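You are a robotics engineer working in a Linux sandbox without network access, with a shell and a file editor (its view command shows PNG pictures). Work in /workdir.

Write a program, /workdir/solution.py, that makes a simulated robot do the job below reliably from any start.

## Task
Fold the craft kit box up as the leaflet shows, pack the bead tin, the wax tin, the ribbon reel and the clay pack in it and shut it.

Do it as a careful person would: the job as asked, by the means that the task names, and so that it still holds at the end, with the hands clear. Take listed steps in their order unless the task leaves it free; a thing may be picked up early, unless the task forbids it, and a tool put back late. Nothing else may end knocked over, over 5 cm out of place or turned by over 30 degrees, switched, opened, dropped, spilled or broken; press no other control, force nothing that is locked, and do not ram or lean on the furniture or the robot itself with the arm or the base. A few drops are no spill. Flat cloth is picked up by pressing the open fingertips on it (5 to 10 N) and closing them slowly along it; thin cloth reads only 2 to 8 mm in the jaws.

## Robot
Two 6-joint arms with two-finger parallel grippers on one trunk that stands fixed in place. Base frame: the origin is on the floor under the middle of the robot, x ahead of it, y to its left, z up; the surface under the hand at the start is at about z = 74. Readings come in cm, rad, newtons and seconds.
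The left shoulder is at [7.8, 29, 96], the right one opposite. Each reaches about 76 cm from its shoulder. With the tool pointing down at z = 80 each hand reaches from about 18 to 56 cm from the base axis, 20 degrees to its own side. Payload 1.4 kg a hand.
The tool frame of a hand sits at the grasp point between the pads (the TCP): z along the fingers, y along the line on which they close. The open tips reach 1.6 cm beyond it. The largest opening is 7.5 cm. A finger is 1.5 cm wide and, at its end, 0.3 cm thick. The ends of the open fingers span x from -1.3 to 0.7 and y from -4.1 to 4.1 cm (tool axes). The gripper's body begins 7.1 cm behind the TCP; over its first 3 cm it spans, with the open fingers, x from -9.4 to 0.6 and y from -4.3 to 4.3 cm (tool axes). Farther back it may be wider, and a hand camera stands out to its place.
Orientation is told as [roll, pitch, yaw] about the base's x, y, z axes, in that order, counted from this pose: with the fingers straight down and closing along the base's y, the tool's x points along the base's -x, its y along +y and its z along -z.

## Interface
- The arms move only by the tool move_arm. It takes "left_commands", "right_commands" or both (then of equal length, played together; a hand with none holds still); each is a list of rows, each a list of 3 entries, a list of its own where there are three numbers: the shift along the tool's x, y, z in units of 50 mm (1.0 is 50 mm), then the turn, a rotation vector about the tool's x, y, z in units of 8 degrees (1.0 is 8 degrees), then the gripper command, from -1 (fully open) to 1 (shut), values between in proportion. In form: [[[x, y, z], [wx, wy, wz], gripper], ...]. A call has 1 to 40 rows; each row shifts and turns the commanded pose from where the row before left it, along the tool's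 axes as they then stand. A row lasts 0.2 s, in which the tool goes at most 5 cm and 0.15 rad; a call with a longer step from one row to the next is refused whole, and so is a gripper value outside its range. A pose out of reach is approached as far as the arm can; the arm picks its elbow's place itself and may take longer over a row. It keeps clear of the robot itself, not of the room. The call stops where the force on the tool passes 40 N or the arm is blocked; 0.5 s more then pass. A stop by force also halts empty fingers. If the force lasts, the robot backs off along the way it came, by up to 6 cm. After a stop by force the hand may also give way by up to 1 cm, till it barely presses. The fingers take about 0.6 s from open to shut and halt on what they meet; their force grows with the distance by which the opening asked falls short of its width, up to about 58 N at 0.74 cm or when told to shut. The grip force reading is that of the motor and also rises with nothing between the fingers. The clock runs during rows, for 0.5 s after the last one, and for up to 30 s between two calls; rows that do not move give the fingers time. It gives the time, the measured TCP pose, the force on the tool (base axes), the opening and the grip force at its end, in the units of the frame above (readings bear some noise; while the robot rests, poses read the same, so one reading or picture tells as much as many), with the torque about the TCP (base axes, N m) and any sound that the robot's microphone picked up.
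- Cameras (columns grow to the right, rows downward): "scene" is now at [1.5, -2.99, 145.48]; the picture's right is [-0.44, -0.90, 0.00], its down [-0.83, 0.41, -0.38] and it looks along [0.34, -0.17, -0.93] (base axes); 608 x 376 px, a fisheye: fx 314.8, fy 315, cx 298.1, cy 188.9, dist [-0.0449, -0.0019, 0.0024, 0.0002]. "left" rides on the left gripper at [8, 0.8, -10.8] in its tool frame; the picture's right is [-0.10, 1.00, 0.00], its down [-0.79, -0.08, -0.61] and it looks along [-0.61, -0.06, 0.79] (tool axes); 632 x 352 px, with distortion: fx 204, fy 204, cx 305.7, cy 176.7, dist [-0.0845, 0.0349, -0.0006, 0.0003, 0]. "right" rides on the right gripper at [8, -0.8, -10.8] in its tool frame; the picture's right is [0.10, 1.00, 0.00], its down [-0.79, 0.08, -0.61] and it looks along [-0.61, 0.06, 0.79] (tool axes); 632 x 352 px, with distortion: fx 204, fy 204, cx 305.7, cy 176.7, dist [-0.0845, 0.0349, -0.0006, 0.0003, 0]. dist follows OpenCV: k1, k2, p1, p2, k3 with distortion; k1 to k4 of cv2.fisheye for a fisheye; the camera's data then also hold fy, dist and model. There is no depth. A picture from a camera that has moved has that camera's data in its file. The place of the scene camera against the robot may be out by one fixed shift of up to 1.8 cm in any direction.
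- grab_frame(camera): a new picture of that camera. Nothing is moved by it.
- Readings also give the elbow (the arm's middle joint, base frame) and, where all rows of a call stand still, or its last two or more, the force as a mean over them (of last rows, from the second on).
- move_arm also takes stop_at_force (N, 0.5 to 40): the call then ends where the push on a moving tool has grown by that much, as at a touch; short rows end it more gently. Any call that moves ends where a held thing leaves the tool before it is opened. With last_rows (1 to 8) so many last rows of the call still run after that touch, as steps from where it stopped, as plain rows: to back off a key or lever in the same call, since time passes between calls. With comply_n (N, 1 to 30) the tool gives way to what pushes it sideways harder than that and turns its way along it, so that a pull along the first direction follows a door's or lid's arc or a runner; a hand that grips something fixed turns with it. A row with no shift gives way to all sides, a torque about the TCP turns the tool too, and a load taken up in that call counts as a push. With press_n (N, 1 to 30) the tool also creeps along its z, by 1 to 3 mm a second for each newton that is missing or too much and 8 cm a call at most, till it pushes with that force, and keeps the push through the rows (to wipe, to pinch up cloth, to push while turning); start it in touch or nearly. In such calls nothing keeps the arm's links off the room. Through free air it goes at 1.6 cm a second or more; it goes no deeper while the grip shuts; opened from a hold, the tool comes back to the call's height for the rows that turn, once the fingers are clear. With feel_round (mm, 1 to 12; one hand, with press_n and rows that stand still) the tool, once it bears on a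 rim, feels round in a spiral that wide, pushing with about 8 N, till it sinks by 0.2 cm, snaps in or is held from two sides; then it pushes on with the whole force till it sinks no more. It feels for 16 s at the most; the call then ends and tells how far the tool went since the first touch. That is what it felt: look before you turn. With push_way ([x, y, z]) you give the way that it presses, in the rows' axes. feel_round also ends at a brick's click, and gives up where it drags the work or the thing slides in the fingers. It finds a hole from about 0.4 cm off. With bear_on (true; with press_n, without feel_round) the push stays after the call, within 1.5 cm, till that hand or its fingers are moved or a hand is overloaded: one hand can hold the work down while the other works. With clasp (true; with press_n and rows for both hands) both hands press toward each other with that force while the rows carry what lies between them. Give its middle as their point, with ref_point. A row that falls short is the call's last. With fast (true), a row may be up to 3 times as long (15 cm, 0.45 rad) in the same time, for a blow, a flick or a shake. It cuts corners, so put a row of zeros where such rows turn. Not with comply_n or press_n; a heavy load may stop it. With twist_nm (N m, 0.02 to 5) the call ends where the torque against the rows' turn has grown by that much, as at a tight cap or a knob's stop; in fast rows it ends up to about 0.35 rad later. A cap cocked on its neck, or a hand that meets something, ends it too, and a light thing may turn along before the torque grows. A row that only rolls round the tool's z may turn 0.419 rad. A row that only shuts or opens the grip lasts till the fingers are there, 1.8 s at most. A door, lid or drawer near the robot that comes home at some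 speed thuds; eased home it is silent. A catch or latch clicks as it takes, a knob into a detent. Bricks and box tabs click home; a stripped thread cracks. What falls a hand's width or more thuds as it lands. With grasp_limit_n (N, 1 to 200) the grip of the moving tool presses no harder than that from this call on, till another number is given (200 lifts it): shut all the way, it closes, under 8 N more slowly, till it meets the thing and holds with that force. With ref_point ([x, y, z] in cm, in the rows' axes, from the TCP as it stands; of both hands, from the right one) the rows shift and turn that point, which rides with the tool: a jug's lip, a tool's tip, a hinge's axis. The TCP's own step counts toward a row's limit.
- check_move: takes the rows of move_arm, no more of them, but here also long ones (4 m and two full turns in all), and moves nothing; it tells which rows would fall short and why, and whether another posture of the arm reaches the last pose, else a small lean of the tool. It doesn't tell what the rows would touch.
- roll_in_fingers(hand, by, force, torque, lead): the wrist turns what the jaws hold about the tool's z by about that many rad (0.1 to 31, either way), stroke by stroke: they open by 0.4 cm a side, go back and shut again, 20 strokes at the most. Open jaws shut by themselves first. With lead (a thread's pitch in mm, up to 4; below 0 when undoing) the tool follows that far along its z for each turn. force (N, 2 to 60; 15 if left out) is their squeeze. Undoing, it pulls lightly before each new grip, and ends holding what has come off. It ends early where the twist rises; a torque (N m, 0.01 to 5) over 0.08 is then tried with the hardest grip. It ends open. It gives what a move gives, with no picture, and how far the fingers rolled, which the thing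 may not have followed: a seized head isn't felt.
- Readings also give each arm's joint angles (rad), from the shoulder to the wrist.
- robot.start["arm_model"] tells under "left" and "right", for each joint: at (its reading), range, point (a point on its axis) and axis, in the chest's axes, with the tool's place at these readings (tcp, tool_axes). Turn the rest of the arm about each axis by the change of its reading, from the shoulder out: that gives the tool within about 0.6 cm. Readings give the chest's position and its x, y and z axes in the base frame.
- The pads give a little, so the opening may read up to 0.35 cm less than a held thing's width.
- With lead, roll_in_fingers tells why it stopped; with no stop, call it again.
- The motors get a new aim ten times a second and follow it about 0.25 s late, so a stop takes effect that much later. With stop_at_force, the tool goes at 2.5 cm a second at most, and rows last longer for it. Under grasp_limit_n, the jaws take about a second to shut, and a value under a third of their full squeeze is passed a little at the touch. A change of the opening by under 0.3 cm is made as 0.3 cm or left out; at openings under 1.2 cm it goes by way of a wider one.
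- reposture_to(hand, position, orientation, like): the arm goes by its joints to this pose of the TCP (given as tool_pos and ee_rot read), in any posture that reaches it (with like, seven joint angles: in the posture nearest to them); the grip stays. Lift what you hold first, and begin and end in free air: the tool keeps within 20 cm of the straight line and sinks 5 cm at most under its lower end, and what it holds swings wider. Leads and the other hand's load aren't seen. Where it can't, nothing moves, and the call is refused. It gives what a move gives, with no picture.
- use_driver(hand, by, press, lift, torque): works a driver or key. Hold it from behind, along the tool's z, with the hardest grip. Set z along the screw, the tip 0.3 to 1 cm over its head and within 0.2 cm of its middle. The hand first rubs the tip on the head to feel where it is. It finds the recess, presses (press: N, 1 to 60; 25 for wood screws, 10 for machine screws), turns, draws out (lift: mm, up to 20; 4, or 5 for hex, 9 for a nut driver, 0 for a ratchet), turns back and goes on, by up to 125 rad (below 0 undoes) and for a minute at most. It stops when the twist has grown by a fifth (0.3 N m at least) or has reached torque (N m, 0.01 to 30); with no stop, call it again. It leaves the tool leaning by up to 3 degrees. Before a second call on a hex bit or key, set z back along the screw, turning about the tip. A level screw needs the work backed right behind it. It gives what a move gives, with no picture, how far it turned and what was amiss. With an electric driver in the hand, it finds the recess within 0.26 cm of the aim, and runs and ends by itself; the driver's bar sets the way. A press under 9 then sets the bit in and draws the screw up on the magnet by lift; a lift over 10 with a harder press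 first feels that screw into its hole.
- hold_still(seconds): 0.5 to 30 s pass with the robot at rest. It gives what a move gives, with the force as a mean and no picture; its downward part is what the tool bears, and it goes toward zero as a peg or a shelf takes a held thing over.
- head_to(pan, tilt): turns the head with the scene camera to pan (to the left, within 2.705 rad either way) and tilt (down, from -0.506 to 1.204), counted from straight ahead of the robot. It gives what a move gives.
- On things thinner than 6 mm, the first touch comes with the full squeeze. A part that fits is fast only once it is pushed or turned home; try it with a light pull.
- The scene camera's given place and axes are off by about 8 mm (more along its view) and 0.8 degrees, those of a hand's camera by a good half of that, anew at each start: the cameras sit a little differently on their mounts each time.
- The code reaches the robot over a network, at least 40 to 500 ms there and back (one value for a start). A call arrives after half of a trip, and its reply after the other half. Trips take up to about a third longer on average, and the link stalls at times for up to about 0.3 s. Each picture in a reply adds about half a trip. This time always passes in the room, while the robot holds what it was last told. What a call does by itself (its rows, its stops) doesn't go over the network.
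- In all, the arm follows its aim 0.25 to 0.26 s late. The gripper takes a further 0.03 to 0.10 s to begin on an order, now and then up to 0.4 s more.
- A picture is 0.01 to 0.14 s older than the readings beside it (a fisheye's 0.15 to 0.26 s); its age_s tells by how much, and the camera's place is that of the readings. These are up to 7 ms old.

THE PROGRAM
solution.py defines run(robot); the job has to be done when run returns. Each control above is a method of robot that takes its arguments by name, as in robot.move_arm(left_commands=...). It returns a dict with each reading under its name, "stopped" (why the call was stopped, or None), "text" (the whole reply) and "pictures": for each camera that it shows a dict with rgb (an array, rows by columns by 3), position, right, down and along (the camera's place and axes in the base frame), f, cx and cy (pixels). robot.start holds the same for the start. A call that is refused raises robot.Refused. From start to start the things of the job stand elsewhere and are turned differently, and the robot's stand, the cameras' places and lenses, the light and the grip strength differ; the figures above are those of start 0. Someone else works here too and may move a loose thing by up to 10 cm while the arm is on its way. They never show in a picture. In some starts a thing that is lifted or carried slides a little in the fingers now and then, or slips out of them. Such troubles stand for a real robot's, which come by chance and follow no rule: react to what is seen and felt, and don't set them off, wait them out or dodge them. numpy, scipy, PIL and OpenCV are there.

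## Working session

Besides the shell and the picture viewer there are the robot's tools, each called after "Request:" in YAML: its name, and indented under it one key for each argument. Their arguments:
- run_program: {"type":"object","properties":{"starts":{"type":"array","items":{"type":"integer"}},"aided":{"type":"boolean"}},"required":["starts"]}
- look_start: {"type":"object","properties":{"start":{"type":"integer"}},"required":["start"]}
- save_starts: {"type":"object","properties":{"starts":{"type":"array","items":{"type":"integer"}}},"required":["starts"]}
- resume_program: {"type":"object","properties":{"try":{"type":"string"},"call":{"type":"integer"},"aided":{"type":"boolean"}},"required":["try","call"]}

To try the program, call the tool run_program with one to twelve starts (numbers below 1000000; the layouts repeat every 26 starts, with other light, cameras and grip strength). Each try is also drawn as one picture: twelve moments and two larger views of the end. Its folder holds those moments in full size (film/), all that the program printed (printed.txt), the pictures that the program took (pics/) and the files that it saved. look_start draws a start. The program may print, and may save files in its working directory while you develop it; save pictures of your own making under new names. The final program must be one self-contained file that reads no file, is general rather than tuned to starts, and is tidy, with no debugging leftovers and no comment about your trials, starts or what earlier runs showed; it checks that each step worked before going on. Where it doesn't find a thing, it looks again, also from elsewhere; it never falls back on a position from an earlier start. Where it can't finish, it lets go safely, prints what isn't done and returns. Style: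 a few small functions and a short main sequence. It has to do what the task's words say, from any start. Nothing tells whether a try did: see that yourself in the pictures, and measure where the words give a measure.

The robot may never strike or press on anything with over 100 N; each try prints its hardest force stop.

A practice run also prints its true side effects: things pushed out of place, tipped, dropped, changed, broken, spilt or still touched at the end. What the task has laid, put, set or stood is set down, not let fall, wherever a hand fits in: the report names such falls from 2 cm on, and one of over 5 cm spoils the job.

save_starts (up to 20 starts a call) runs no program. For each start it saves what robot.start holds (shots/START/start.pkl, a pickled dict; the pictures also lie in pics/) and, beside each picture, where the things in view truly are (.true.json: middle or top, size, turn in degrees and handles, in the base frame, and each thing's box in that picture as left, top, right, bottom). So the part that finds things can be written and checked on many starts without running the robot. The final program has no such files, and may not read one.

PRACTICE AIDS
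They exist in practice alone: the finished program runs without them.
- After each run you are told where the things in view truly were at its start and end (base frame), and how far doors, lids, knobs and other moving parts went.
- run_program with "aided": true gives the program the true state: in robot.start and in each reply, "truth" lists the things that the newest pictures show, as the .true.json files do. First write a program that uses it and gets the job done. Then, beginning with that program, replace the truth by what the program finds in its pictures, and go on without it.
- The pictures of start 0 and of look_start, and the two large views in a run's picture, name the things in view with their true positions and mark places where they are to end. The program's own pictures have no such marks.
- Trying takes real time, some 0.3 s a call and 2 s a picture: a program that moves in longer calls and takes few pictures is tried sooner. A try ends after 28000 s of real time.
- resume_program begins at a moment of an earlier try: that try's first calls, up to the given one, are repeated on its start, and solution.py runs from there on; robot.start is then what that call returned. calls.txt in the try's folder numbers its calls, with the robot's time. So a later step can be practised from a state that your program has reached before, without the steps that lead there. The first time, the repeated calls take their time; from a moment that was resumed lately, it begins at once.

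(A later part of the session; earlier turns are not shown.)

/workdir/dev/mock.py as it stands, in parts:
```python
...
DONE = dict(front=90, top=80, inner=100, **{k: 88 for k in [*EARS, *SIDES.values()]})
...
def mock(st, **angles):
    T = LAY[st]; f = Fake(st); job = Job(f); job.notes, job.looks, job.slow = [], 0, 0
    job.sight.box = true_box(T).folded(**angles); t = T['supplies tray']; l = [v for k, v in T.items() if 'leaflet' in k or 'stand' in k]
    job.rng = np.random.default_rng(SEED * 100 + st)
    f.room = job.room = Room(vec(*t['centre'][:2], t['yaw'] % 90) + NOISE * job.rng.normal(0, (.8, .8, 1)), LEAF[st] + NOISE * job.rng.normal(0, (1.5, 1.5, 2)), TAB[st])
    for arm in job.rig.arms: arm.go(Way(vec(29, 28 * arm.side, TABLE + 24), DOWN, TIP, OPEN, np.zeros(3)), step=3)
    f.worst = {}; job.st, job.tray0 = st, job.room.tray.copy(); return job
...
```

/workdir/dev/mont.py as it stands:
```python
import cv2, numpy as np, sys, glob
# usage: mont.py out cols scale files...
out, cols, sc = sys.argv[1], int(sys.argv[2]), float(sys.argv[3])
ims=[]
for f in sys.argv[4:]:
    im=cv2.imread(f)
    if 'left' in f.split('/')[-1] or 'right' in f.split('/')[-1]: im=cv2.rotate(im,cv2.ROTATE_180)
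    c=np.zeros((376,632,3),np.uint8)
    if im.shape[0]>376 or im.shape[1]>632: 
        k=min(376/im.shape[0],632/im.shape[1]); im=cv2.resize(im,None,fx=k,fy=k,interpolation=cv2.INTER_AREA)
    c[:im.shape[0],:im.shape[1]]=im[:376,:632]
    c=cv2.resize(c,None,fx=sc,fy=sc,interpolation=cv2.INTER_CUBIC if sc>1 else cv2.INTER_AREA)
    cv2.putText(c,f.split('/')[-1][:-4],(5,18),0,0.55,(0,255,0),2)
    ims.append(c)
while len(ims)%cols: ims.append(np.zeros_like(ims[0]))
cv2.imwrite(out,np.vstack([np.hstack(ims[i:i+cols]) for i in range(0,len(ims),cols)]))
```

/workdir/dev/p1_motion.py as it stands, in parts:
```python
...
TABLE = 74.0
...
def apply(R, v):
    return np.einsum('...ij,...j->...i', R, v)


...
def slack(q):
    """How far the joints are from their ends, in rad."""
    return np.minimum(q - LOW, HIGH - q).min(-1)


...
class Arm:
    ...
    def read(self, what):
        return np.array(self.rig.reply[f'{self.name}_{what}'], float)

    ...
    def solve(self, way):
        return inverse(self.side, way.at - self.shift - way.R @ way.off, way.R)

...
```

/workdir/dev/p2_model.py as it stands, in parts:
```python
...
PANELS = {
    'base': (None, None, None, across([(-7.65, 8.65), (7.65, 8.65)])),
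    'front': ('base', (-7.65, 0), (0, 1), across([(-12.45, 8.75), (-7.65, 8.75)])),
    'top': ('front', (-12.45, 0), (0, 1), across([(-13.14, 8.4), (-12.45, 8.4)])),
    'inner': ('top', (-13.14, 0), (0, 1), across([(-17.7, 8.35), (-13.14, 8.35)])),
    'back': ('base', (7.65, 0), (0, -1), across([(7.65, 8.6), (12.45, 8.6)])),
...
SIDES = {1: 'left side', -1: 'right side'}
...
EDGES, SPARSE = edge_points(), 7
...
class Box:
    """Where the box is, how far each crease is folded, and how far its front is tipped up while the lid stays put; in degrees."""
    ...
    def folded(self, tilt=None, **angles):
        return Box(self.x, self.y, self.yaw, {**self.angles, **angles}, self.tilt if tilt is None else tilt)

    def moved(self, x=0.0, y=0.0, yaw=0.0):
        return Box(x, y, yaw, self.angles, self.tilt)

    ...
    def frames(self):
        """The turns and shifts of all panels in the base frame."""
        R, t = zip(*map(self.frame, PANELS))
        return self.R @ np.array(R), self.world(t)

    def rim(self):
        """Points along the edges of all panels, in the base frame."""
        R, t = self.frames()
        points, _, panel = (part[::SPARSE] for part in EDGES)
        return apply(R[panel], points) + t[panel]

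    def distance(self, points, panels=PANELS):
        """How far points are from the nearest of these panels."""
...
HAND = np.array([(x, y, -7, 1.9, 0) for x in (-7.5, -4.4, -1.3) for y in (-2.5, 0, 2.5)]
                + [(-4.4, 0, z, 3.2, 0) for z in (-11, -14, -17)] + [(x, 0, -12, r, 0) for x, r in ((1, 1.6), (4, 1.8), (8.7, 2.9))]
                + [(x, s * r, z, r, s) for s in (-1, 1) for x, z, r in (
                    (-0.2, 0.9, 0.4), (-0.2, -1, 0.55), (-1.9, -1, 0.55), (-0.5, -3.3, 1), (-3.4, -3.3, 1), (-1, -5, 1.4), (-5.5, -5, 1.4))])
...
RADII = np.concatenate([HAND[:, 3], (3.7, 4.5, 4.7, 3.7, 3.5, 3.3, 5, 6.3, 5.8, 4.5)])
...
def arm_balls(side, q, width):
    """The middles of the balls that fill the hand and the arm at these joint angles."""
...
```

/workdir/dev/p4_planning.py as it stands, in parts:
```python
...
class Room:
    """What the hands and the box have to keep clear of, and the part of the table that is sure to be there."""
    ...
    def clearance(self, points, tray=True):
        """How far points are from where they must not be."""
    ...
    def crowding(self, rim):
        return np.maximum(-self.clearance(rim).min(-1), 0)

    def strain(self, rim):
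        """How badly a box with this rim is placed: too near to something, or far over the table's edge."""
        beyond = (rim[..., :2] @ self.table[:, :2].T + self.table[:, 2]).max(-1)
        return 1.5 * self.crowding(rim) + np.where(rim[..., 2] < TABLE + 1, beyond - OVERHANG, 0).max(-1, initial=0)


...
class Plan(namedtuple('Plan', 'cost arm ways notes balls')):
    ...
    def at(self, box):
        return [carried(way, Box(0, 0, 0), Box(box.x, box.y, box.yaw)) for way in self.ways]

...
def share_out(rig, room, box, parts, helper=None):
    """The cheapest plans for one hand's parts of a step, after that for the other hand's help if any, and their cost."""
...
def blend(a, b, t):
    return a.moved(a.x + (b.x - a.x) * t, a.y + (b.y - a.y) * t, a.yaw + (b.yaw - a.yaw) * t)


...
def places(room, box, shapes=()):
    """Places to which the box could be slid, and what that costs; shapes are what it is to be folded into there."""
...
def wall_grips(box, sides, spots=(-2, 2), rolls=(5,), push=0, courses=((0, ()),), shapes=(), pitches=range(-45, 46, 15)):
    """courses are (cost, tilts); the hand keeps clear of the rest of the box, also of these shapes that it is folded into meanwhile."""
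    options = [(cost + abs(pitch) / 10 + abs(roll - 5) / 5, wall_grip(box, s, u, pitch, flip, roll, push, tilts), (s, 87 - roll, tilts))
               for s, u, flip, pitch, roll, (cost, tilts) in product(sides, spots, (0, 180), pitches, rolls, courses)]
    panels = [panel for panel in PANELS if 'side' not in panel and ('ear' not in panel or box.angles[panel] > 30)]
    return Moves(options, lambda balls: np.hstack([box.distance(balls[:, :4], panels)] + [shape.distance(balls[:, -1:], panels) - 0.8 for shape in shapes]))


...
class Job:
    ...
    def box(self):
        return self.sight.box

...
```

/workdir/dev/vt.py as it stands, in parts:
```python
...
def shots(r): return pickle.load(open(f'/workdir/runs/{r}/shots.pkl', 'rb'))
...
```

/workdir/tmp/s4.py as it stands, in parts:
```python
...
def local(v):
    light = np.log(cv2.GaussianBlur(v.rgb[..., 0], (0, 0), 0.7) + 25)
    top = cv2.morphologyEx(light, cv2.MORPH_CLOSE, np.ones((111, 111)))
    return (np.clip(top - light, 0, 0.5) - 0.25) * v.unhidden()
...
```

```bash
cd /workdir && cat > tmp/t1.py <<'EOF'
import sys; sys.argv = sys.argv[:1]
exec(open('/workdir/dev/mock.py').read())
for st, place in ((6, (34.7, 8.8, 113)), (1, (33.5, 2.4, 108)), (14, (37.7,.5,90)), (11, (30.5,32.3,-80)), (0,(41,6.9,44))):
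    job = mock(st, **DONE); job.sight.box = job.box.moved(*place)
    courses = [(2 * (88 - top), (10, 20, 30, 45, 60, top - 8, top, 60, top - 48)) for top in (88, 80, 72)]
    grips = wall_grips(job.box.moved(), SIDES, (-3, 0, 3), (0,), courses=courses, pitches=np.arange(-45, 61, 7.5))
    cost, (plan,) = share_out(job.rig, job.room, job.box, [grips])
    ways = plan.at(job.box); print(st, plan.arm.name, cost, plan.notes, 'grip', job.box.local(ways[3].at).round(1), (job.box.R.T @ ways[3].R).round(2).tolist())
    for w, t in zip(ways[3:], (0, *plan.notes[2])):
        q = plan.arm.solve(w); b = arm_balls(plan.arm.side, q, 0.3); box = job.box.folded(t)
        d = box.distance(b, [p for p in PANELS if 'side' not in p]) - RADII
        low = b[:, 2] - RADII - TABLE
        print('  ', t, q.round(2), 'slack %.2f' % slack(q), 'near', d.argmin(), d.min().round(1), 'arm', d[len(HAND):].round(1), 'low', low.argmin(), low.min().round(1))
EOF
python3 tmp/t1.py
```

```text
6 left 13.329971209340698 (-1, 87, (10, 20, 30, 45, 60, 80, 88, 60, 40)) grip [-3.  -8.6  2.5] [[0.99, -0.0, 0.13], [-0.0, -1.0, 0.0], [0.13, -0.0, -0.99]]
   0 [ 0.6  1.1  1.1  1.1  1.6 -0.6] slack 0.40 near 19 0.7 arm [12.6 14.2 17.7 20.  22.1 24.1 23.3 23.5 21.8 22. ] low 15 2.8
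   10 [ 0.5  0.8  1.4  0.9  1.5 -0.6] slack 0.62 near 19 0.7 arm [12.6 14.2 17.7 20.9 23.9 27.1 27.6 28.6 25.7 24.5] low 15 4.6
   20 [ 0.5  0.7  1.6  0.7  1.4 -0.7] slack 0.82 near 19 0.7 arm [12.6 14.1 17.6 21.6 25.  28.7 30.5 32.6 28.9 26.6] low 15 6.2
   30 [ 0.4  0.5  1.8  0.5  1.3 -0.7] slack 1.00 near 19 0.7 arm [12.6 14.1 17.5 21.9 25.7 29.5 31.6 34.1 31.4 28.4] low 15 7.7
   45 [ 0.3  0.3  2.1  0.3  1.1 -0.8] slack 0.90 near 19 0.7 arm [12.6 13.8 16.9 21.6 25.7 29.6 31.8 34.3 30.9 29. ] low 15 9.4
   60 [ 0.1  0.2  2.3  0.1  0.8 -0.8] slack 0.68 near 19 0.7 arm [12.6 13.2 15.9 20.6 24.5 28.4 30.5 33.  29.1 26.6] low 14 8.7
   80 [-0.2  0.3  2.5 -0.3  0.4 -0.9] slack 0.33 near 19 0.7 arm [12.6 12.1 13.8 17.9 21.5 25.4 27.5 30.1 25.7 22.7] low 14 3.5
   88 [-0.3  0.4  2.6 -0.5  0.2 -0.9] slack 0.16 near 19 0.7 arm [12.6 11.5 12.7 16.5 20.  23.9 26.1 28.9 24.4 21.3] low 14 1.2
   60 [ 0.1  0.2  2.3  0.1  0.8 -0.8] slack 0.68 near 19 0.7 arm [12.6 13.2 15.9 20.6 24.5 28.4 30.5 33.  29.1 26.6] low 14 8.7
   40 [ 0.3  0.4  2.   0.4  1.1 -0.8] slack 0.99 near 19 0.7 arm [12.6 13.9 17.1 21.8 25.8 29.7 31.9 34.4 31.2 29.6] low 15 8.9
1 left 26.00000000000046 (-1, 87, (10, 20, 30, 45, 60, 72, 80, 60, 32)) grip [-3.  -8.6  2.5] [[1.0, -0.0, 0.0], [-0.0, -1.0, 0.0], [0.0, 0.0, -1.0]]
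   0 [ 0.7  1.1  1.   1.1  1.6 -0.6] slack 0.47 near 19 1.3 arm [13.  14.7 18.2 20.8 22.9 23.8 23.4 23.9 22.9 23.6] low 15 2.7
   10 [ 0.7  0.8  1.4  0.8  1.5 -0.6] slack 0.72 near 19 1.3 arm [13.  14.6 18.1 21.8 25.1 27.6 27.9 29.2 26.9 26. ] low 15 4.5
   20 [ 0.6  0.7  1.6  0.6  1.4 -0.6] slack 0.94 near 19 1.3 arm [13.  14.6 18.  22.4 26.1 30.1 31.4 33.2 30.  27.6] low 15 6.2
   30 [ 0.5  0.5  1.8  0.4  1.2 -0.7] slack 1.14 near 19 1.3 arm [13.  14.5 17.8 22.6 26.7 30.8 33.1 35.8 32.5 28.8] low 15 7.6
   45 [ 0.4  0.3  2.1  0.1  1.  -0.7] slack 0.87 near 19 1.3 arm [13.  14.1 17.2 22.2 26.5 30.7 33.1 35.9 32.9 29.9] low 15 9.3
   60 [ 0.2  0.3  2.4 -0.3  0.8 -0.7] slack 0.62 near 19 1.3 arm [13.  13.6 16.1 20.9 25.  29.1 31.5 34.2 30.8 29. ] low 14 6.6
   72 [ 0.1  0.3  2.5 -0.6  0.5 -0.6] slack 0.47 near 19 1.3 arm [13.  12.9 14.8 19.  22.8 26.7 29.1 31.9 28.2 26.1] low 14 3.6
   80 [ 0.   0.5  2.6 -1.   0.4 -0.5] slack 0.33 near 19 1.3 arm [13.  12.4 13.7 17.2 20.6 24.4 26.7 29.5 26.  23.9] low 14 1.5
   60 [ 0.2  0.3  2.4 -0.3  0.8 -0.7] slack 0.62 near 19 1.3 arm [13.  13.6 16.1 20.9 25.  29.1 31.5 34.2 30.8 29. ] low 14 6.6
   32 [ 0.5  0.5  1.9  0.3  1.2 -0.7] slack 1.12 near 19 1.3 arm [13.  14.4 17.7 22.6 26.7 30.9 33.2 36.  33.  29. ] low 15 7.9
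14 left 16.907456772098065 (1, 87, (10, 20, 30, 45, 60, 80, 88, 60, 40)) grip [-3.   8.6  2.5] [[0.99, -0.0, 0.13], [-0.0, -1.0, -0.0], [0.13, -0.0, -0.99]]
   0 [ 1.   0.9  1.3  1.   1.6 -0.5] slack 0.51 near 26 0.7 arm [12.3 14.2 17.6 20.6 23.6 26.6 27.  28.4 26.9 27.4] low 15 2.8
   10 [ 1.   0.7  1.6  0.8  1.6 -0.6] slack 0.72 near 26 0.7 arm [12.2 14.2 17.7 21.5 25.2 29.2 30.8 32.8 30.3 29.6] low 15 4.6
   20 [ 0.9  0.5  1.8  0.6  1.4 -0.6] slack 0.90 near 26 0.7 arm [12.1 14.2 17.6 22.2 26.3 30.7 33.5 36.5 33.2 31.5] low 15 6.2
   30 [ 0.9  0.4  2.   0.5  1.3 -0.7] slack 1.00 near 26 0.7 arm [12.1 14.1 17.5 22.5 27.1 31.8 34.7 38.1 35.8 32.7] low 15 7.7
   45 [ 0.7  0.2  2.3  0.2  1.1 -0.8] slack 0.73 near 26 0.7 arm [12.  13.8 17.1 22.5 27.3 32.2 35.3 38.9 35.7 33.8] low 15 9.4
   60 [ 0.5  0.1  2.5  0.   0.8 -0.8] slack 0.51 near 26 0.7 arm [11.9 13.3 16.2 21.6 26.4 31.3 34.4 38.  34.3 32.1] low 14 8.7
   80 [ 0.2  0.2  2.7 -0.3  0.4 -0.9] slack 0.32 near 26 0.7 arm [11.7 12.2 14.2 18.9 23.2 27.8 30.7 34.1 30.3 28.1] low 14 3.5
   88 [ 0.1  0.3  2.7 -0.4  0.2 -1. ] slack 0.15 near 26 0.7 arm [11.6 11.6 13.2 17.4 21.4 25.8 28.6 31.8 28.2 26.1] low 14 1.2
   60 [ 0.5  0.1  2.5  0.   0.8 -0.8] slack 0.51 near 26 0.7 arm [11.9 13.3 16.2 21.6 26.4 31.3 34.4 38.  34.3 32.1] low 14 8.7
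   40 [ 0.8  0.2  2.2  0.3  1.2 -0.7] slack 0.82 near 26 0.7 arm [12.  13.9 17.3 22.6 27.3 32.2 35.3 38.8 35.9 33.5] low 15 8.9
11 left 11.075623130046214 (1, 87, (10, 20, 30, 45, 60, 80, 88, 60, 40)) grip [3.  8.7 2.5] [[-0.71, -0.0, 0.71], [0.0, 1.0, 0.0], [-0.71, 0.0, -0.71]]
   0 [-0.3  0.6  2.   0.7  0.8 -1.8] slack 0.27 near 15 2.2 arm [10.  12.2 15.7 20.3 24.1 27.9 29.9 32.2 27.5 24.1] low 15 2.5
   10 [-0.2  0.5  2.   0.6  1.  -1.6] slack 0.42 near 15 2.2 arm [10.7 12.2 15.6 20.1 23.7 27.3 29.  31.2 26.3 22.7] low 15 3.3
   20 [-0.1  0.5  2.   0.6  1.1 -1.5] slack 0.55 near 15 2.2 arm [11.3 12.  15.4 19.5 22.9 26.2 27.7 29.6 24.6 20.8] low 15 4.1
   30 [ 0.   0.4  2.   0.6  1.3 -1.4] slack 0.67 near 15 2.2 arm [11.7 11.8 15.  18.7 21.7 24.7 26.  27.7 22.7 19. ] low 15 4.7
   45 [ 0.2  0.5  1.9  0.7  1.6 -1.2] slack 0.81 near 15 2.2 arm [12.4 11.4 14.2 17.2 19.6 22.2 23.1 24.6 19.6 16.2] low 15 5.3
   60 [ 0.3  0.6  1.8  0.9  1.8 -1.1] slack 0.66 near 15 2.2 arm [12.9 10.9 13.4 15.4 17.1 19.3 19.9 21.1 16.5 13.7] low 15 5.6
   80 [ 0.5  0.9  1.4  1.2  2.  -0.8] slack 0.36 near 15 2.2 arm [11.2 10.3 12.5 12.8 13.3 14.6 14.6 15.6 12.1 11. ] low 15 5.2
   88 [ 0.5  1.1  1.3  1.3  2.1 -0.7] slack 0.21 near 15 2.2 arm [ 8.4 10.2 12.3 11.8 11.6 12.4 12.1 12.8 10.1  9.4] low 0 4.2
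   60 [ 0.3  0.6  1.8  0.9  1.8 -1.1] slack 0.66 near 15 2.2 arm [12.9 10.9 13.4 15.4 17.1 19.3 19.9 21.1 16.5 13.7] low 15 5.6
   40 [ 0.1  0.5  2.   0.7  1.5 -1.3] slack 0.78 near 15 2.2 arm [12.2 11.5 14.5 17.7 20.3 23.1 24.1 25.7 20.7 17.1] low 15 5.2
0 left 34.415369421537946 (1, 87, (10, 20, 30, 45, 60, 72, 80, 60, 32)) grip [3.  8.6 2.5] [[-0.61, -0.0, 0.79], [-0.0, 1.0, -0.0], [-0.79, 0.0, -0.61]]
   0 [0.8 0.6 2.1 0.4 2.5 1.6] slack 0.49 near 13 1.7 arm [ 8.1 10.9 14.4 19.6 24.3 29.1 32.1 35.6 32.7 31.6] low 14 0.7
   10 [0.7 0.5 2.1 0.4 2.3 1.4] slack 0.62 near 13 1.7 arm [ 8.7 10.9 14.4 19.5 24.  28.8 31.8 35.2 32.2 30.8] low 15 3.3
   20 [0.6 0.5 2.1 0.5 2.1 1.3] slack 0.73 near 13 1.7 arm [ 9.2 10.8 14.3 19.  23.4 28.  30.9 34.2 31.2 29.9] low 15 4.0
   30 [0.5 0.4 2.  0.5 1.9 1.2] slack 0.83 near 13 1.7 arm [ 9.7 10.7 14.  18.3 22.3 26.7 29.5 32.8 29.9 28.8] low 15 4.7
   45 [0.3 0.5 1.9 0.7 1.7 1.1] slack 0.85 near 13 1.7 arm [10.3 10.3 13.4 16.7 20.2 24.2 26.6 29.7 27.4 27.1] low 15 5.3
   60 [0.2 0.7 1.7 0.9 1.5 0.9] slack 0.64 near 13 1.7 arm [10.9  9.9 12.7 14.9 17.5 20.9 22.9 25.7 24.5 25.4] low 15 5.6
   72 [0.1 0.8 1.4 1.1 1.3 0.8] slack 0.44 near 13 1.7 arm [11.4  9.6 12.2 13.3 14.9 17.7 19.4 22.  22.  24. ] low 15 5.5
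   80 [0.1 1.  1.3 1.2 1.2 0.8] slack 0.28 near 13 1.7 arm [11.7  9.4 11.9 12.2 13.1 15.4 16.8 19.2 20.  22.7] low 15 5.3
   60 [0.2 0.7 1.7 0.9 1.5 0.9] slack 0.64 near 13 1.7 arm [10.9  9.9 12.7 14.9 17.5 20.9 22.9 25.7 24.5 25.4] low 15 5.6
   32 [0.5 0.5 2.  0.6 1.9 1.2] slack 0.85 near 13 1.7 arm [ 9.8 10.6 13.9 18.1 22.1 26.4 29.1 32.4 29.6 28.6] low 15 4.8
```

```bash
cd /workdir && head -3 runs/069_start5024/log.txt | cut -c1-200; cat > tmp/t2.py <<'EOF'
exec(open('/workdir/dev/vt.py').read())
S = shots(sys.argv[1]); last = None
for i, s in enumerate(S):
    t = s['T'].get('supplies tray')
    if t and 'views' in s:
        now = (*np.round(t['centre'][:2], 1), round(t['yaw']))
        if now != last: print(i, s['cp']['n'], now, t['when'], np.round(s['box'][:3], 1)); last = now
EOF
python3 tmp/t2.py 069_start5024
```

```text
room [61.9 -0.8 27.6] [14.4 63.9 44.4] [33.9 18.7 y53] 
   slide l0 34,19,52 37,30,52 36,26,49
 catch c29 t56 #4 [36.3 26.6 y50] RS17
14 76 (61.6, -0.7, -63) 75 [43.5 26.8 30.4]
78 354 (65.0, 2.2, -79) 353 [ 41.7  12.3 106.6]
107 471 (67.4, 4.1, -91) 468 [ 58.8  33.2 208.7]
```

```bash
cd /workdir && cat dev/p5_5pack.py
```

```text
# ---------------------------------------------------------------- packing

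# A supply's colour beside the tray's grey (logs of red, green and blue), how far down its flank has that colour,
# its length and width, and the grip that it bears.
Supply = namedtuple('Supply', 'name colour flank length width grip')
SUPPLIES = [Supply('bead tin', (0.6, 0.6, 0.6), 0, 4.8, 4.8, 12), Supply('wax tin', (0.5, 0.32, -0.24), 1.6, 4.2, 4.2, 12),
            Supply('ribbon reel', (0.45, -0.18, 0), 0, 4.6, 4.6, 10), Supply('clay pack', (0.5, 0.07, -0.27), 1.6, 5.6, 3.8, 5)]
SLOTS = [(3.7, 3.25), (3.7, -3.25), (-2.0, 3.25), (-2.0, -3.25)]
CELL, DRAW = 0.2, 4.0


def grid(half):
    return np.dstack(np.meshgrid(*[np.arange(-half, half + CELL / 2, CELL)] * 2, 0)[:3])


def stencil(supply, yaw, slant):
    """Weights that add up the supply's top and flank, as seen at this slant, and take off a band round them."""
    u, v, _ = np.moveaxis(np.abs([(grid(6) + depth * slant) @ turn(2, yaw) for depth in np.linspace(0, supply.flank, 3)]), -1, 0)
    out = np.hypot(u, v) - supply.width / 2 if supply.length == supply.width else np.maximum(u - supply.length / 2, v - supply.width / 2)
    inside, band = out.min(0) < -0.1, np.abs(out.min(0) - 0.5) < 0.5
    return (inside / inside.sum() - band / band.sum()).astype(np.float32)


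def tray_grey(view, tray, box):
    """The log of the commonest hue on the tray's floor, if enough of that is seen."""
    floor = put(tray, np.array(list(product(range(-9, 10), range(-9, 10), [TABLE + 0.4]))))[None]
    colours = np.log(view.sample(floor, view.rgb)[view.sample(floor, view.unhidden(box.rim())) > 0.9] + 10)
    alike = np.linalg.norm(np.diff(colours)[:, None] - np.diff(colours), axis=-1) < 0.08
    return np.median(colours[alike[alike.sum(1).argmax()]], 0) if len(colours) > 80 else None


def likeness(colours, grey, supply):
    """How near colours are to a supply's hue, or to what glaring light makes of it; a white one has to be bright."""
    shades = np.log(colours + 10) - grey
    plain, glaring = shades - supply.colour, shades - np.minimum(np.add(supply.colour, 0.2), np.log(258) - grey)
    off = np.minimum(np.linalg.norm(np.diff(plain), axis=-1), np.hypot(np.linalg.norm(np.diff(glaring), axis=-1), glaring.mean(-1)))
    bright = 1 if np.ptp(supply.colour) else np.clip(2 * shades.mean(-1) + 0.1, 0, 2)
    return (np.clip(0.32 - off, 0, 0.22) * bright).astype(np.float32)


def find_supply(view, grey, supply, around, span, hiding):
    """How clearly a supply shows near a place, and a frame that lies where and as it does."""
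    points, far = grid(span + 4) + vec(around.x, around.y, TABLE + 2.2), np.linalg.norm(grid(span + 4), axis=-1) / span
    like = likeness(view.sample(points, cv2.GaussianBlur(view.rgb, (0, 0), 0.7)), grey, supply)
    for operation, size in ((cv2.MORPH_CLOSE, 9), (cv2.MORPH_TOPHAT, 37)):
        like = cv2.morphologyEx(like, operation, cv2.getStructuringElement(cv2.MORPH_ELLIPSE, (size, size)))
    like = np.minimum(like, 0.22) * view.sample(points, view.unhidden(*hiding, margin=-0.3))
    yaws = range(0, 180 if supply.length > supply.width else 1, 10)
    slant = np.clip((around.origin - view.eye) / (view.eye[2] - TABLE - 1.3), -1.3, 1.3) * (1, 1, 0)
    scores = np.array([cv2.filter2D(like, -1, stencil(supply, yaw, slant)) for yaw in yaws]) * (far < 1) * (1 - 0.15 * far)
    turned, *cell = np.unravel_index(scores.argmax(), scores.shape)
    return scores.max(), Box(*points[tuple(cell)][:2], yaws[turned])


def beside(points, spots):
    """How far points are from supplies that lie at these spots."""
    return np.min([np.maximum(np.hypot(points[..., 0] - spot.x, points[..., 1] - spot.y) - 2.5, points[..., 2] - TABLE - 2.2)
                   for spot in [Box(0, 999, 0), *spots]], 0)


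def in_the_way(supply, spot, free):
    """How far a supply in the box reaches under the tuck or a wing, or into a free slot."""
    size = vec(supply.length, supply.width, 0)
    depth, breadth, _ = np.abs(turn(2, spot.yaw * (supply.length > supply.width))) @ size / 2
    return max(depth - spot.x - 5.75, breadth + abs(spot.y) - 7.3, *(4.5 - np.hypot(spot.x - u, spot.y - v) for u, v in free))


def astride(u, v, z, pitch, heading, width, push=0):
    """Jaws round a supply that lies at u, v, their ends so far over its ground."""
    x = np.interp(pitch, (-30, 0, 45), (-1.3, -0.5, 0.7))
    low = max((corner - x) * np.sin(np.radians(pitch)) for corner in (-1.3, 0.7))
    return Box(0, 0, 0).way(vec(u, v, z + low + 0.35), pose(pitch, heading=heading), width, (0, 0, -push), vec(x, 0, 1.6))


def pickings(supply, avoid, gap):
    """From a place with a good view down to a supply, with jaws that are open by this gap beyond it, and up again."""
    options, oblong = [], supply.length > supply.width
    for heading, (pitch, short) in product(range(0, 360, 15), [*product((-25, -12, 0, 10, 20, 30, 38, 45), [0]), *[(45, 1)] * oblong]):
        askew, endwise = oblong * abs((heading + 45) % 90 - 45), oblong and 45 < heading % 180 < 135
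        if askew + short <= 15 * (not endwise):
            back, size = -turn(2, heading)[:2, 0], supply.length if endwise else supply.width
            ways = [astride(*max(pitch - 20, 0) / 4 * back, 8 + max(pitch, 0) / 10, min(pitch, 32), heading, OPEN)]
            ways += [astride(*(short + z * max(pitch, 0) / 130) * back, z, pitch, heading, min(size + gap + askew / 15, OPEN), push)
                     for z, push in ((4, 0), (0, 2), (4, 0))]
            options.append((abs(pitch - 10) / 4 + askew + 12 * endwise + 15 * short, ways, (pitch, size)))
    return Moves(options, avoid, tray=False)


def layings(box, supply, pick, free, taken):
    """From the box's middle down to a free slot, and up again; the hand is pitched much as it was when it took the supply."""
    (held, size), options = pick.notes, []
    headings = [a for a in range(0, 360, 15) if supply.length == supply.width or abs((a + 45) % 90 - 45) <= 15]
    for slot, heading, pitch in product(free, headings, held + np.arange(-24, 17, 8)):
        steps = (0.4, 4.2, 0, 0), (1, 3.6, 0, 0), (1, 0, 0, 1.5), (1, 0, size + 1, 0), (1, 8, size + 1, 0)
        askew = (supply.length > supply.width) * (heading % 90 > 0)
        depth = supply.length if (heading % 180 in (0, 15, 165)) == (size == supply.width) else supply.width
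        front = slot[0] < 0
        cost = abs(pitch - held) ** 2 / 30 + 8 * askew + 5 * ((supply.width > 4.5) == front) + (3 + 12 * front) * (depth > 5)
        options.append((cost, [astride(*share * vec(*slot), z, pitch, heading, width, push) for share, z, width, push in steps],
                        (*slot, 90 * (depth == supply.width))))
    return Moves(options, lambda balls: np.minimum(box.distance(balls, WALLS), beside(balls, taken)), sides=(pick.arm.side,))


def tray_hooks(heading, far):
    """Shut fingers inside the tray's rim draw it against this heading."""
    rim = 9.8 / np.abs(turn(2, heading)[:2, 0]).max()
    steps = (2, 9, 0, 0), (2, 0, 0, 3), (0, 0, 1.5, 3), (-far, 0, 3, 3), (1 - far, 1, 0, 0), (1 - far, 6, 0, 0)
    return Moves([(pitch / 4, [astride(*(inside - rim) * turn(2, heading)[:2, 0], z, pitch, heading, 0)._replace(force=turn(2, heading) @ vec(-pull, 0, -push))
                               for inside, z, pull, push in steps], None) for pitch in (15, 25, 35)], tray=False)


class Packer:
    """Takes the supplies into the box one by one; the spots of those that are packed are kept in the box's axes."""

    def __init__(self, job):
        self.job, self.rig, self.greys, self.tries = job, job.rig, {}, Counter()
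        self.loose, self.packed, self.shift = dict.fromkeys(SUPPLIES, Box(*job.room.tray)), {}, np.zeros(3)

    def spot(self, supply):
        box, inner = self.job.box, self.packed.get(supply)
        return Box(*box.world((inner.x, inner.y, 0))[:2], box.yaw + inner.yaw) if inner else self.loose[supply]

    def note(self, supply, spot, packed):
        """Files a supply as packed or as loose."""
        (self.loose if packed else self.packed).pop(supply, None)
        (self.packed if packed else self.loose)[supply] = spot

    def sighted(self, view, supply, span):
        """Looks for a supply round where it was, within this span if it is loose; tells whether it is there."""
        box, loose = self.job.box, supply in self.loose
        if (grey := tray_grey(view, self.job.room.tray, box)) is not None:
            self.greys[view.camera] = grey
        if (grey := self.greys.get(view.camera, self.greys.get('scene'))) is None:
            return False
        walls = [box.world([box.on(panel, *corner) for corner in PANELS[panel][3]]) for panel in WALLS]
        score, spot = find_supply(view, grey, supply, self.spot(supply), span if loose else 4.5, walls * loose)
        if score > 0.075:
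            u, v, _ = box.local(spot.origin)
            packed = max(abs(u), abs(v)) < 7
            self.note(supply, Box(u, v, spot.yaw - box.yaw) if packed else spot, packed)
        return score > 0.075

    def seek(self):
        """Sees where the box and the supplies are; one that has been missed is looked for farther afield."""
        self.job.park(*self.rig.arms)
        self.job.sight.expect(place=0.5)
        self.job.sight.update([scene := self.job.sight.view('scene')])
        for supply in SUPPLIES:
            self.sighted(scene, supply, min(12 + 7 * self.tries['look', supply], 33))

    def slots(self):
        """The slots of the packed supplies, and those that are free."""
        order = min(permutations(SLOTS), key=lambda order: sum((spot.x - u) ** 2 + (spot.y - v) ** 2 for spot, (u, v) in zip(self.packed.values(), order)))
        return dict(zip(self.packed, order)), order[len(self.packed):]

    def picks(self, supply):
        """The good plans for taking a supply, one for each arm and pitch, the cheapest first."""
        spot, box = self.spot(supply), self.job.box
        others = [self.spot(other) for other in SUPPLIES if other is not supply]
        world = lambda balls: spot.world(balls - TABLE * Z)
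        moves = pickings(supply, lambda balls: np.minimum(box.distance(world(balls), WALLS), beside(world(balls), others)), OPEN if supply in self.loose else 2)
        plans = sorted((plan.crowded() for arm in self.rig.arms for plan in moves.plans(arm, [spot], self.job.room, 40)), key=lambda plan: plan.cost)
        return [plan for i, plan in enumerate(plans)
                if plan.cost < plans[0].cost + 20 and not any(other.arm is plan.arm and other.notes == plan.notes for other in plans[:i])]

    def plan_carry(self, supply, picks):
        """The pick that goes best with laying the supply into the box, and the plan for that."""
        box, shape = self.job.box, self.job.box.moved()
        lays = [layings(shape, supply, pick, self.slots()[1], self.packed.values()) for pick in picks]
        costs = [pick.cost + min(lay.best([pick.arm], [box], self.job.room).cost, 30 + max(20 - pick.notes[0], 0)) for pick, lay in zip(picks, lays)]
        spread = shape.folded(front=0, back=0, **dict.fromkeys(SIDES.values(), 0))
        return picks[np.argmin(costs)], *self.job.arrange(lays[np.argmin(costs)], shapes=[spread], toll=self.lid_in_the_way, content=20)

    def lid_in_the_way(self, places):
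        """The cost of having to carry the supplies high over the open lid."""
        x, y, _ = np.moveaxis(self.job.room.tray - places, -1, 0)
        return np.interp(np.cos(np.arctan2(y, x) - np.radians(places[..., 2])), (0.4, 0.7), (0, 28))

    def track_tray(self):
        """Sees where the tray is, and how far that is from where it stood at first."""
        job = self.job
        views = job.first_view.correct(job.sight.errors[CAMERAS['scene']]), job.sight.view('scene')
        start, now = (find_tray(view, job.room.tray[:, None] + np.outer((7.5, 7.5, 18), (-1, 1))) for view in views)
        if start is not None and now is not None:
            job.room.tray, self.shift = now, (now - start) * (1, 1, 0)

    def draw_tray(self, spot):
        """Draws the tray a little nearer, to bring its far corner within reach; it has to stay near its place."""
        room, arm = self.job.room, min(self.rig.arms, key=lambda arm: np.hypot(spot.x - 6, spot.y - 30 * arm.side))
        heading = np.degrees(np.arctan2(spot.y - 30 * arm.side, spot.x - 6))
        self.track_tray()
        away, aside, _ = self.shift @ turn(2, heading)
        far = away + np.sqrt(max(DRAW ** 2 - aside ** 2, 0))
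        self.tries['draw'] += 1 if far > 0.6 else 4
        if far > 0.6:
            plan = tray_hooks(heading - room.tray[2], far + 0.4 * (self.tries['draw'] - 1)).best([arm], [Box(*room.tray)], room)
            self.job.travel(arm, plan.at(Box(*room.tray))[0]._replace(width=OPEN))
            if (tray := find_tray(self.job.sight.view(arm.name), room.tray[:, None] + np.outer((3, 3, 9), (-1, 1)))) is not None:
                room.tray = tray
            arm.go(*plan.at(Box(*room.tray)), step=0.8)
            room.tray, self.shift = (place - far * turn(2, heading)[:, 0] for place in (room.tray, self.shift))

    def pick_up(self, supply, plan):
        """Looks from close by and takes a supply; gives the ways that led to it, or None if it lies elsewhere."""
        arm, before = plan.arm, self.spot(supply)
        self.job.make_way(plan)
        self.job.travel(arm, plan.at(before)[0])
        if not self.sighted(self.job.sight.view(arm.name), supply, 11):
            arm.failures.append(arm.q)
            self.tries['look', supply] += 1
            if self.tries['look', supply] % 3:
                raise Halted(f'the {supply.name} is not seen')
        spot = self.spot(supply)
        turned = (supply.length > supply.width) * ((spot.yaw - before.yaw + 90) % 180 - 90)
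        if abs(turned) > 30 or np.linalg.norm(spot.origin - before.origin) > 3:
            return None
        _, *ways = plan.at(Box(spot.x, spot.y, before.yaw + turned))
        arm.go(ways[0], step=1.3)
        if arm.descend(ways[1]) > 1.4 or not self.holds(arm, supply, plan.notes[1]):
            self.job.let_go(arm)
            raise Halted(f'the {supply.name} is missed')
        return ways

    def holds(self, arm, supply, size):
        arm.grip(0, supply.grip, still=4)
        return abs(arm.width() - size) < 0.8

    def release(self, arm, supply, spot):
        """Opens just enough, rises, and looks at what is left in the box."""
        opened = arm.way._replace(width=arm.width() + 1, force=np.zeros(3))
        arm.go(opened, step=9, still=2)
        self.note(supply, spot, True)
        arm.go(lifted(opened, 8.5), step=1.5)
        self.sighted(self.job.sight.view(arm.name), supply, 0)

    def lay_down(self, supply, plan, size, source):
        """Sets a supply down in its slot, farther out if it comes to lie on a neighbour; if it cannot get there, it is put back."""
        arm = plan.arm
        for attempt in range(3):
            with suppress(Halted):
                arm.go(lifted(source[2]._replace(width=0) if attempt == 0 else arm.way, 4), step=1.3)
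                self.job.approach(plan, laden=True)
                x, y, _ = self.job.box.world(np.sign(plan.notes) * (0.6, 0.9, 0) * min(attempt, 1))
                _, over, down, *_ = plan.at(self.job.box.moved(x, y, self.job.box.yaw))
                arm.go(over, step=1.3)
                if arm.descend(down) < 0.55 + 0.7 * attempt and arm.width() > size - 0.8:
                    return self.release(arm, supply, Box(*plan.notes))
            if not self.holds(arm, supply, size):
                self.note(supply, Box(*arm.point()[:2], 0), False)
                self.tries['look', supply] += 3
                raise Halted(f'the {supply.name} has slipped')
        self.job.travel(arm, source[0]._replace(width=0), laden=True)
        arm.go(source[1]._replace(width=0), source[1], source[2])

    def fetch(self, supply):
        for _ in range(3):
            spot, picks = self.spot(supply), self.picks(supply)
            far = np.hypot(spot.x - 6, abs(spot.y) - 30) > 61 and np.abs(within(self.job.room.tray, spot.origin)).max() < 10
            if picks[0].cost > 35 and far and self.tries['draw'] < 4:
                return self.draw_tray(spot)
            if picks[0].cost > 500:
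                raise Failed(f'the {supply.name} is out of reach')
            pick, lay = self.plan_carry(supply, picks)
            if source := self.pick_up(supply, pick):
                return self.lay_down(supply, lay, pick.notes[1], source)

    def astray(self):
        """A packed supply that is in the way and within reach; each try at moving it makes a little more pass."""
        excess = {supply: in_the_way(supply, spot, self.slots()[1]) - 0.06 * self.tries['nudge', supply] ** 2 for supply, spot in self.packed.items()}
        return next((supply for supply in sorted(excess, key=excess.get, reverse=True) if excess[supply] > 0 and self.picks(supply)[0].cost < 90), None)

    def nudge(self, supply):
        """Takes a packed supply again and moves it to its slot, so low that it pushes its neighbours along."""
        slot, spot, plan = self.slots()[0][supply], self.packed[supply], self.picks(supply)[0]
        arm, shift = plan.arm, self.job.box.R @ vec(slot[0] - spot.x, slot[1] - spot.y, 0)
        self.tries['nudge', supply] += 1
        if self.pick_up(supply, plan):
            goal = arm.point() + shift
            for _ in range(2):
                there = arm.way._replace(at=arm.way.at + (goal - arm.point()) * (1, 1, 0), force=np.zeros(3))
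                arm.go(lifted(arm.way, there.at[2] - TABLE + 0.9), raised(there, 0.9), there, step=0.6)
            self.release(arm, supply, Box(*slot, spot.yaw))


def pack_supplies(job):
    packer = Packer(job)
    for _ in range(30):
        try:
            packer.seek()
            if supply := packer.astray():
                packer.nudge(supply)
            elif packer.loose:
                packer.fetch(min(packer.loose, key=lambda supply: packer.picks(supply)[0].cost - 4 * (supply.length - supply.width)))
            else:
                break
        except Halted:
            job.withdraw()
    if packer.loose:
        raise Failed(f"the {' and the '.join(supply.name for supply in packer.loose)} could not be packed")
    job.room.heap = 0.5
```

```bash
cd /workdir && ls runs/069_start5024 | grep -v "^look\|^seek" | head -30; cat runs/069_start5024/printed.txt | tail -5; python3 - <<'EOF'
exec(open('/workdir/dev/vt.py').read())
S = shots('069_start5024')
for i, s in enumerate(S):
    t = s['T'].get('supplies tray')
    if t and i >= 75: print(i, s.get('seek') or s['cp']['n'], np.round(t['centre'], 1), round(t['yaw']), t['when'], end=' | ')
EOF
cd runs/069_start5024; python3 ../../dev/mont.py /workdir/tmp/a.png 2 1 look077s.jpg look079s.jpg look081s.jpg look104s.jpg
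```

```text
calls.txt
cp_back.pkl
cp_down.pkl
cp_ears.pkl
cp_front.pkl
cp_sides.pkl
cp_tuck.pkl
film
film.png
log.txt
moves.txt
pics
printed.txt
shots.pkl
solution.py
75 343 [61.6 -0.7 74.5] -63 304 | 76 345 [61.6 -0.7 74.5] -63 304 | 77 352 [61.6 -0.7 74.5] -63 304 | 78 354 [65.   2.2 74.5] -79 353 | 79 359 [65.   2.2 74.5] -79 354 | 80 361 [65.   2.2 74.5] -79 354 | 81 368 [65.   2.2 74.5] -79 354 | 82 370 [65.   2.2 74.5] -79 354 | 83 375 [65.   2.2 74.5] -79 354 | 84 377 [65.   2.2 74.5] -79 354 | 85 384 [65.   2.2 74.5] -79 354 | 86 386 [65.   2.2 74.5] -79 354 | 87 393 [65.   2.2 74.5] -79 354 | 88 395 [65.   2.2 74.5] -79 354 | 89 400 [65.   2.2 74.5] -79 354 | 90 402 [65.   2.2 74.5] -79 354 | 91 409 [65.   2.2 74.5] -79 354 | 92 411 [65.   2.2 74.5] -79 354 | 93 420 [65.   2.2 74.5] -79 354 | 94 422 [65.   2.2 74.5] -79 354 | 95 431 [65.   2.2 74.5] -79 354 | 96 433 [65.   2.2 74.5] -79 354 | 97 440 [65.   2.2 74.5] -79 354 | 98 442 [65.   2.2 74.5] -79 354 | 99 447 [65.   2.2 74.5] -79 354 | 100 449 [65.   2.2 74.5] -79 354 | 101 459 [65.   2.2 74.5] -79 354 | 102 460 [65.   2.2 74.5] -79 354 | 103 461 [65.   2.2 74.5] -79 354 | 104 462 [65.   2.2 74.5] -79 354 | 105 462 [65.   2.2 74.5] -79 354 | 106 464 [67.4  4.1 74.5] -91 463 | 107 471 [67.4  4.1 74.5] -91 468 | 108 477 [67.4  4.1 74.5] -91 468 | 109 479 [67.4  4.1 74.5] -91 468 | 110 479 [67.4  4.1 74.5] -91 468 | 111 481 [67.4  4.1 74.5] -91 480 | 
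```

View /workdir/tmp/a.png

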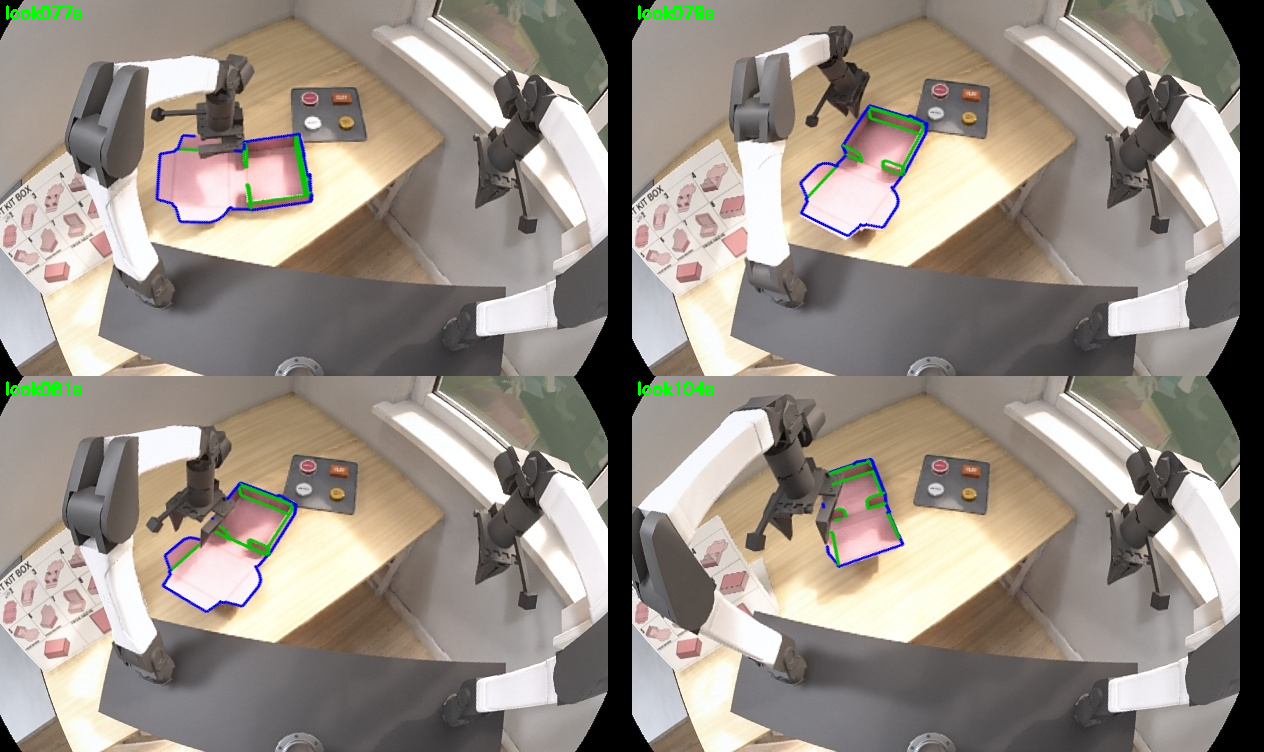

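```bash
cd /workdir && cat > tmp/t3.py <<'EOF'
import sys; sys.argv = sys.argv[:1]
exec(open('/workdir/dev/mock.py').read())
S = shots('069_start5024')
for n, goal in ((73, (43, 12)), (77, (52, 21))):
    cp = S[n]['cp']; room = Room.__new__(Room); room.__dict__ = cp['room']; box = Box(*S[n]['box'])
    shape = box.folded(0, back=0)
    print(n, np.round(S[n]['box'][:3], 1), box.tilt, 'strain', room.strain(shape.rim()), 'crowding', room.crowding(shape.rim()), room.crowding(box.rim()))
    grid, costs = places(room, box, [shape])
    for g, c in zip(grid, costs):
        if (g[:2] == goal).all() and (abs(g[2] - 116) < 5 or abs(g[2] - 167) < 5):
            print(g, c)
            for t in np.arange(0, 1.01, .1):
                b = blend(box, box.moved(*g), t); R, tt = b.frames(); dense = apply(R[EDGES[2]], EDGES[0]) + tt[EDGES[2]]
                print('   %.1f %.2f dense %.2f' % (t, room.clearance(b.rim()).min(), room.clearance(dense).min()))
EOF
python3 tmp/t3.py
```

```text
73 [ 34.7   3.8 105.8] 0 strain 2.0094020059949784 crowding 0.0 2.2
[ 43.   12.  115.8] 9.025939082046097
   0.0 -2.20 dense -2.20
   0.1 -2.20 dense -2.20
   0.2 -1.96 dense -2.12
   0.3 -1.47 dense -1.62
   0.4 -1.55 dense -1.62
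   0.5 -1.66 dense -1.66
   0.6 -1.18 dense -1.18
   0.7 -0.70 dense -0.70
   0.8 -0.22 dense -0.22
   0.9 0.26 dense 0.26
   1.0 0.75 dense 0.75
77 [ 42.   12.7 107.3] 0 strain 0.0 crowding 0.0 0.0
[ 52.   21.  117.3] 9.351702222924477
   0.0 0.68 dense 0.66
   0.1 1.08 dense 1.07
   0.2 1.48 dense 1.47
   0.3 1.88 dense 1.88
   0.4 2.29 dense 2.29
   0.5 2.70 dense 2.70
   0.6 3.11 dense 3.11
   0.7 3.52 dense 3.51
   0.8 3.94 dense 3.55
   0.9 4.16 dense 3.59
   1.0 4.28 dense 3.65
[ 52.   21.  167.3] 11.79947478580232
   0.0 0.68 dense 0.66
   0.1 1.74 dense 1.74
   0.2 2.08 dense 2.08
   0.3 1.76 dense 1.72
   0.4 1.55 dense 1.37
   0.5 1.16 dense 0.96
   0.6 0.87 dense 0.70
   0.7 0.77 dense 0.56
   0.8 0.73 dense 0.53
   0.9 0.80 dense 0.63
   1.0 0.87 dense 0.86
```

```bash
cd /workdir && for d in runs/06[69]_start*; do awk '/^== /{st=$2} /STOP/{s=$0; sub(/.*hand\): /,"",s); sub(/ *STOP [0-9]+ /,"",s); gsub(/[0-9.]+/,"N",s); print "after-" st, substr(s,1,60)}' $d/log.txt; done | sort | uniq -c | sort -rn; for d in runs/069_start*; do echo "$(basename $d) $(grep '^== ' $d/log.txt | awk '{printf "%s:%s ", $2, substr($4,2)}') slides $(grep -c 'slide ' $d/log.txt) halts $(grep -c HALTED $d/log.txt)"; grep -E "items|seen" $d/log.txt | tr '\n' ' ' | tr -s ' '; echo; done
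```

```text
     26 after-back the held thing left the tool; the commanded pose is now the 
     18 after-ears the held thing left the tool; the commanded pose is now the 
      9 after- the held thing left the tool; the commanded pose is now the 
      5 after-back the arm was blocked; the commanded pose is now the measured 
      2 after-pack the force on the tool passed its limit at N N (the readings 
      2 after-down the held thing left the tool; the commanded pose is now the 
      2 after- the force on the tool passed its limit at N N (the readings 
      1 after-back the arm was blocked (hand on something outside); the command
      1 after- the arm was blocked (hand on something outside); the command
069_start47 sides:382 ears:668 front:798 back:860 tuck:1201 down:1201 pack:1367 shut:1473  slides 14 halts 1
 items 4.0,3.8,1.2 -2.3,-3.3,1.2 -2.4,3.1,1.2 3.3,-3.2,1.2 seen 25.3+-0.0 seen 89.7+88.2 seen 89.9+88.7 
069_start5000 sides:256 ears:577 front:687 back:730 tuck:1051 down:1051 pack:1206 shut:1270  slides 9 halts 3
 items 3.7,-3.8,1.2 -2.3,-3.4,1.2 3.5,2.8,1.2 -2.7,2.8,1.2 seen 21.9+-0.0 seen 88.4+91.5 
069_start5006 sides:328 ears:558 front:651 back:697 tuck:1028 down:1028 pack:1210 shut:1266  slides 10 halts 3
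 items 4.3,-2.5,1.2 -2.4,2.9,1.2 4.0,2.7,1.2 -1.2,-3.5,1.2 seen 24.1+-0.0 seen 88.6+90.8 
069_start5012 sides:327 ears:567 front:662 back:701 tuck:1042 down:1042 pack:1259 shut:1345  slides 13 halts 3
 items 3.1,3.2,1.2 -1.8,-3.2,1.2 3.6,-3.3,1.2 -1.7,2.5,2.1 seen 24.3+0.0 seen 88.8+90.8 
069_start5015 sides:303 ears:544 front:763 back:802 tuck:1184 down:1184 pack:1342 shut:1432  slides 13 halts 2
 items 2.2,2.9,1.2 -2.5,-3.4,1.2 2.0,-2.6,1.2 -2.3,2.7,1.2 seen 18.7+-0.1 seen 89.2+91.2 
069_start5018 sides:264 ears:507 front:603 back:643 tuck:925 down:925 pack:1074 shut:1153  slides 7 halts 2
 items 3.4,-3.4,1.2 -1.7,-4.4,1.2 3.9,3.3,1.2 -2.3,4.0,1.2 seen 23.6+-0.1 seen 88.2+91.6 
069_start5019 sides:344 ears:600 front:690 back:757 tuck:988 down:988 pack:1201 shut:1272  slides 16 halts 2
 items -1.7,-3.6,1.2 3.3,-3.3,1.2 3.5,2.4,1.2 -2.4,3.4,1.2 seen 23.0+-0.0 seen 82.6+95.9 
069_start5024 sides:274 ears:529 front:620 back:646 tuck:1047 down:1047  slides 10 halts 1

069_start5026 sides:267 ears:518 front:866 back:919 tuck:1241 down:1241 pack:1442 shut:1503  slides 9 halts 3
 items 3.3,-3.0,1.2 -2.5,-3.2,1.2 3.8,3.9,1.2 -1.1,4.4,1.2 seen 22.5+-0.1 seen 87.1+91.3 
069_start5027 sides:261 ears:586 front:846 back:891 tuck:1201 down:1201 pack:1391 shut:1470  slides 12 halts 3
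 items 3.7,4.0,1.2 -1.9,3.7,1.2 3.4,-3.0,1.2 -2.3,-3.1,1.2 seen 18.4+-0.1 seen 89.0+90.4 
069_start5030 sides:295 ears:554 front:661 back:696 tuck:1031 down:1031 pack:1373 shut:1543  slides 14 halts 9
 items 4.0,3.6,1.2 -3.0,3.1,1.2 4.0,-3.3,1.2 -1.9,-3.5,1.2 seen 22.3+-0.1 seen 51.9+42.6 seen 88.9+90.8 
069_start5039 sides:313 ears:604 front:809 back:844 tuck:1191 down:1191 pack:1342 shut:1419  slides 15 halts 2
 items 3.8,-3.1,1.2 -2.0,3.2,1.2 4.0,3.3,1.2 -2.4,-3.1,1.2 seen 24.6+-0.0 seen 89.6+89.3 
```

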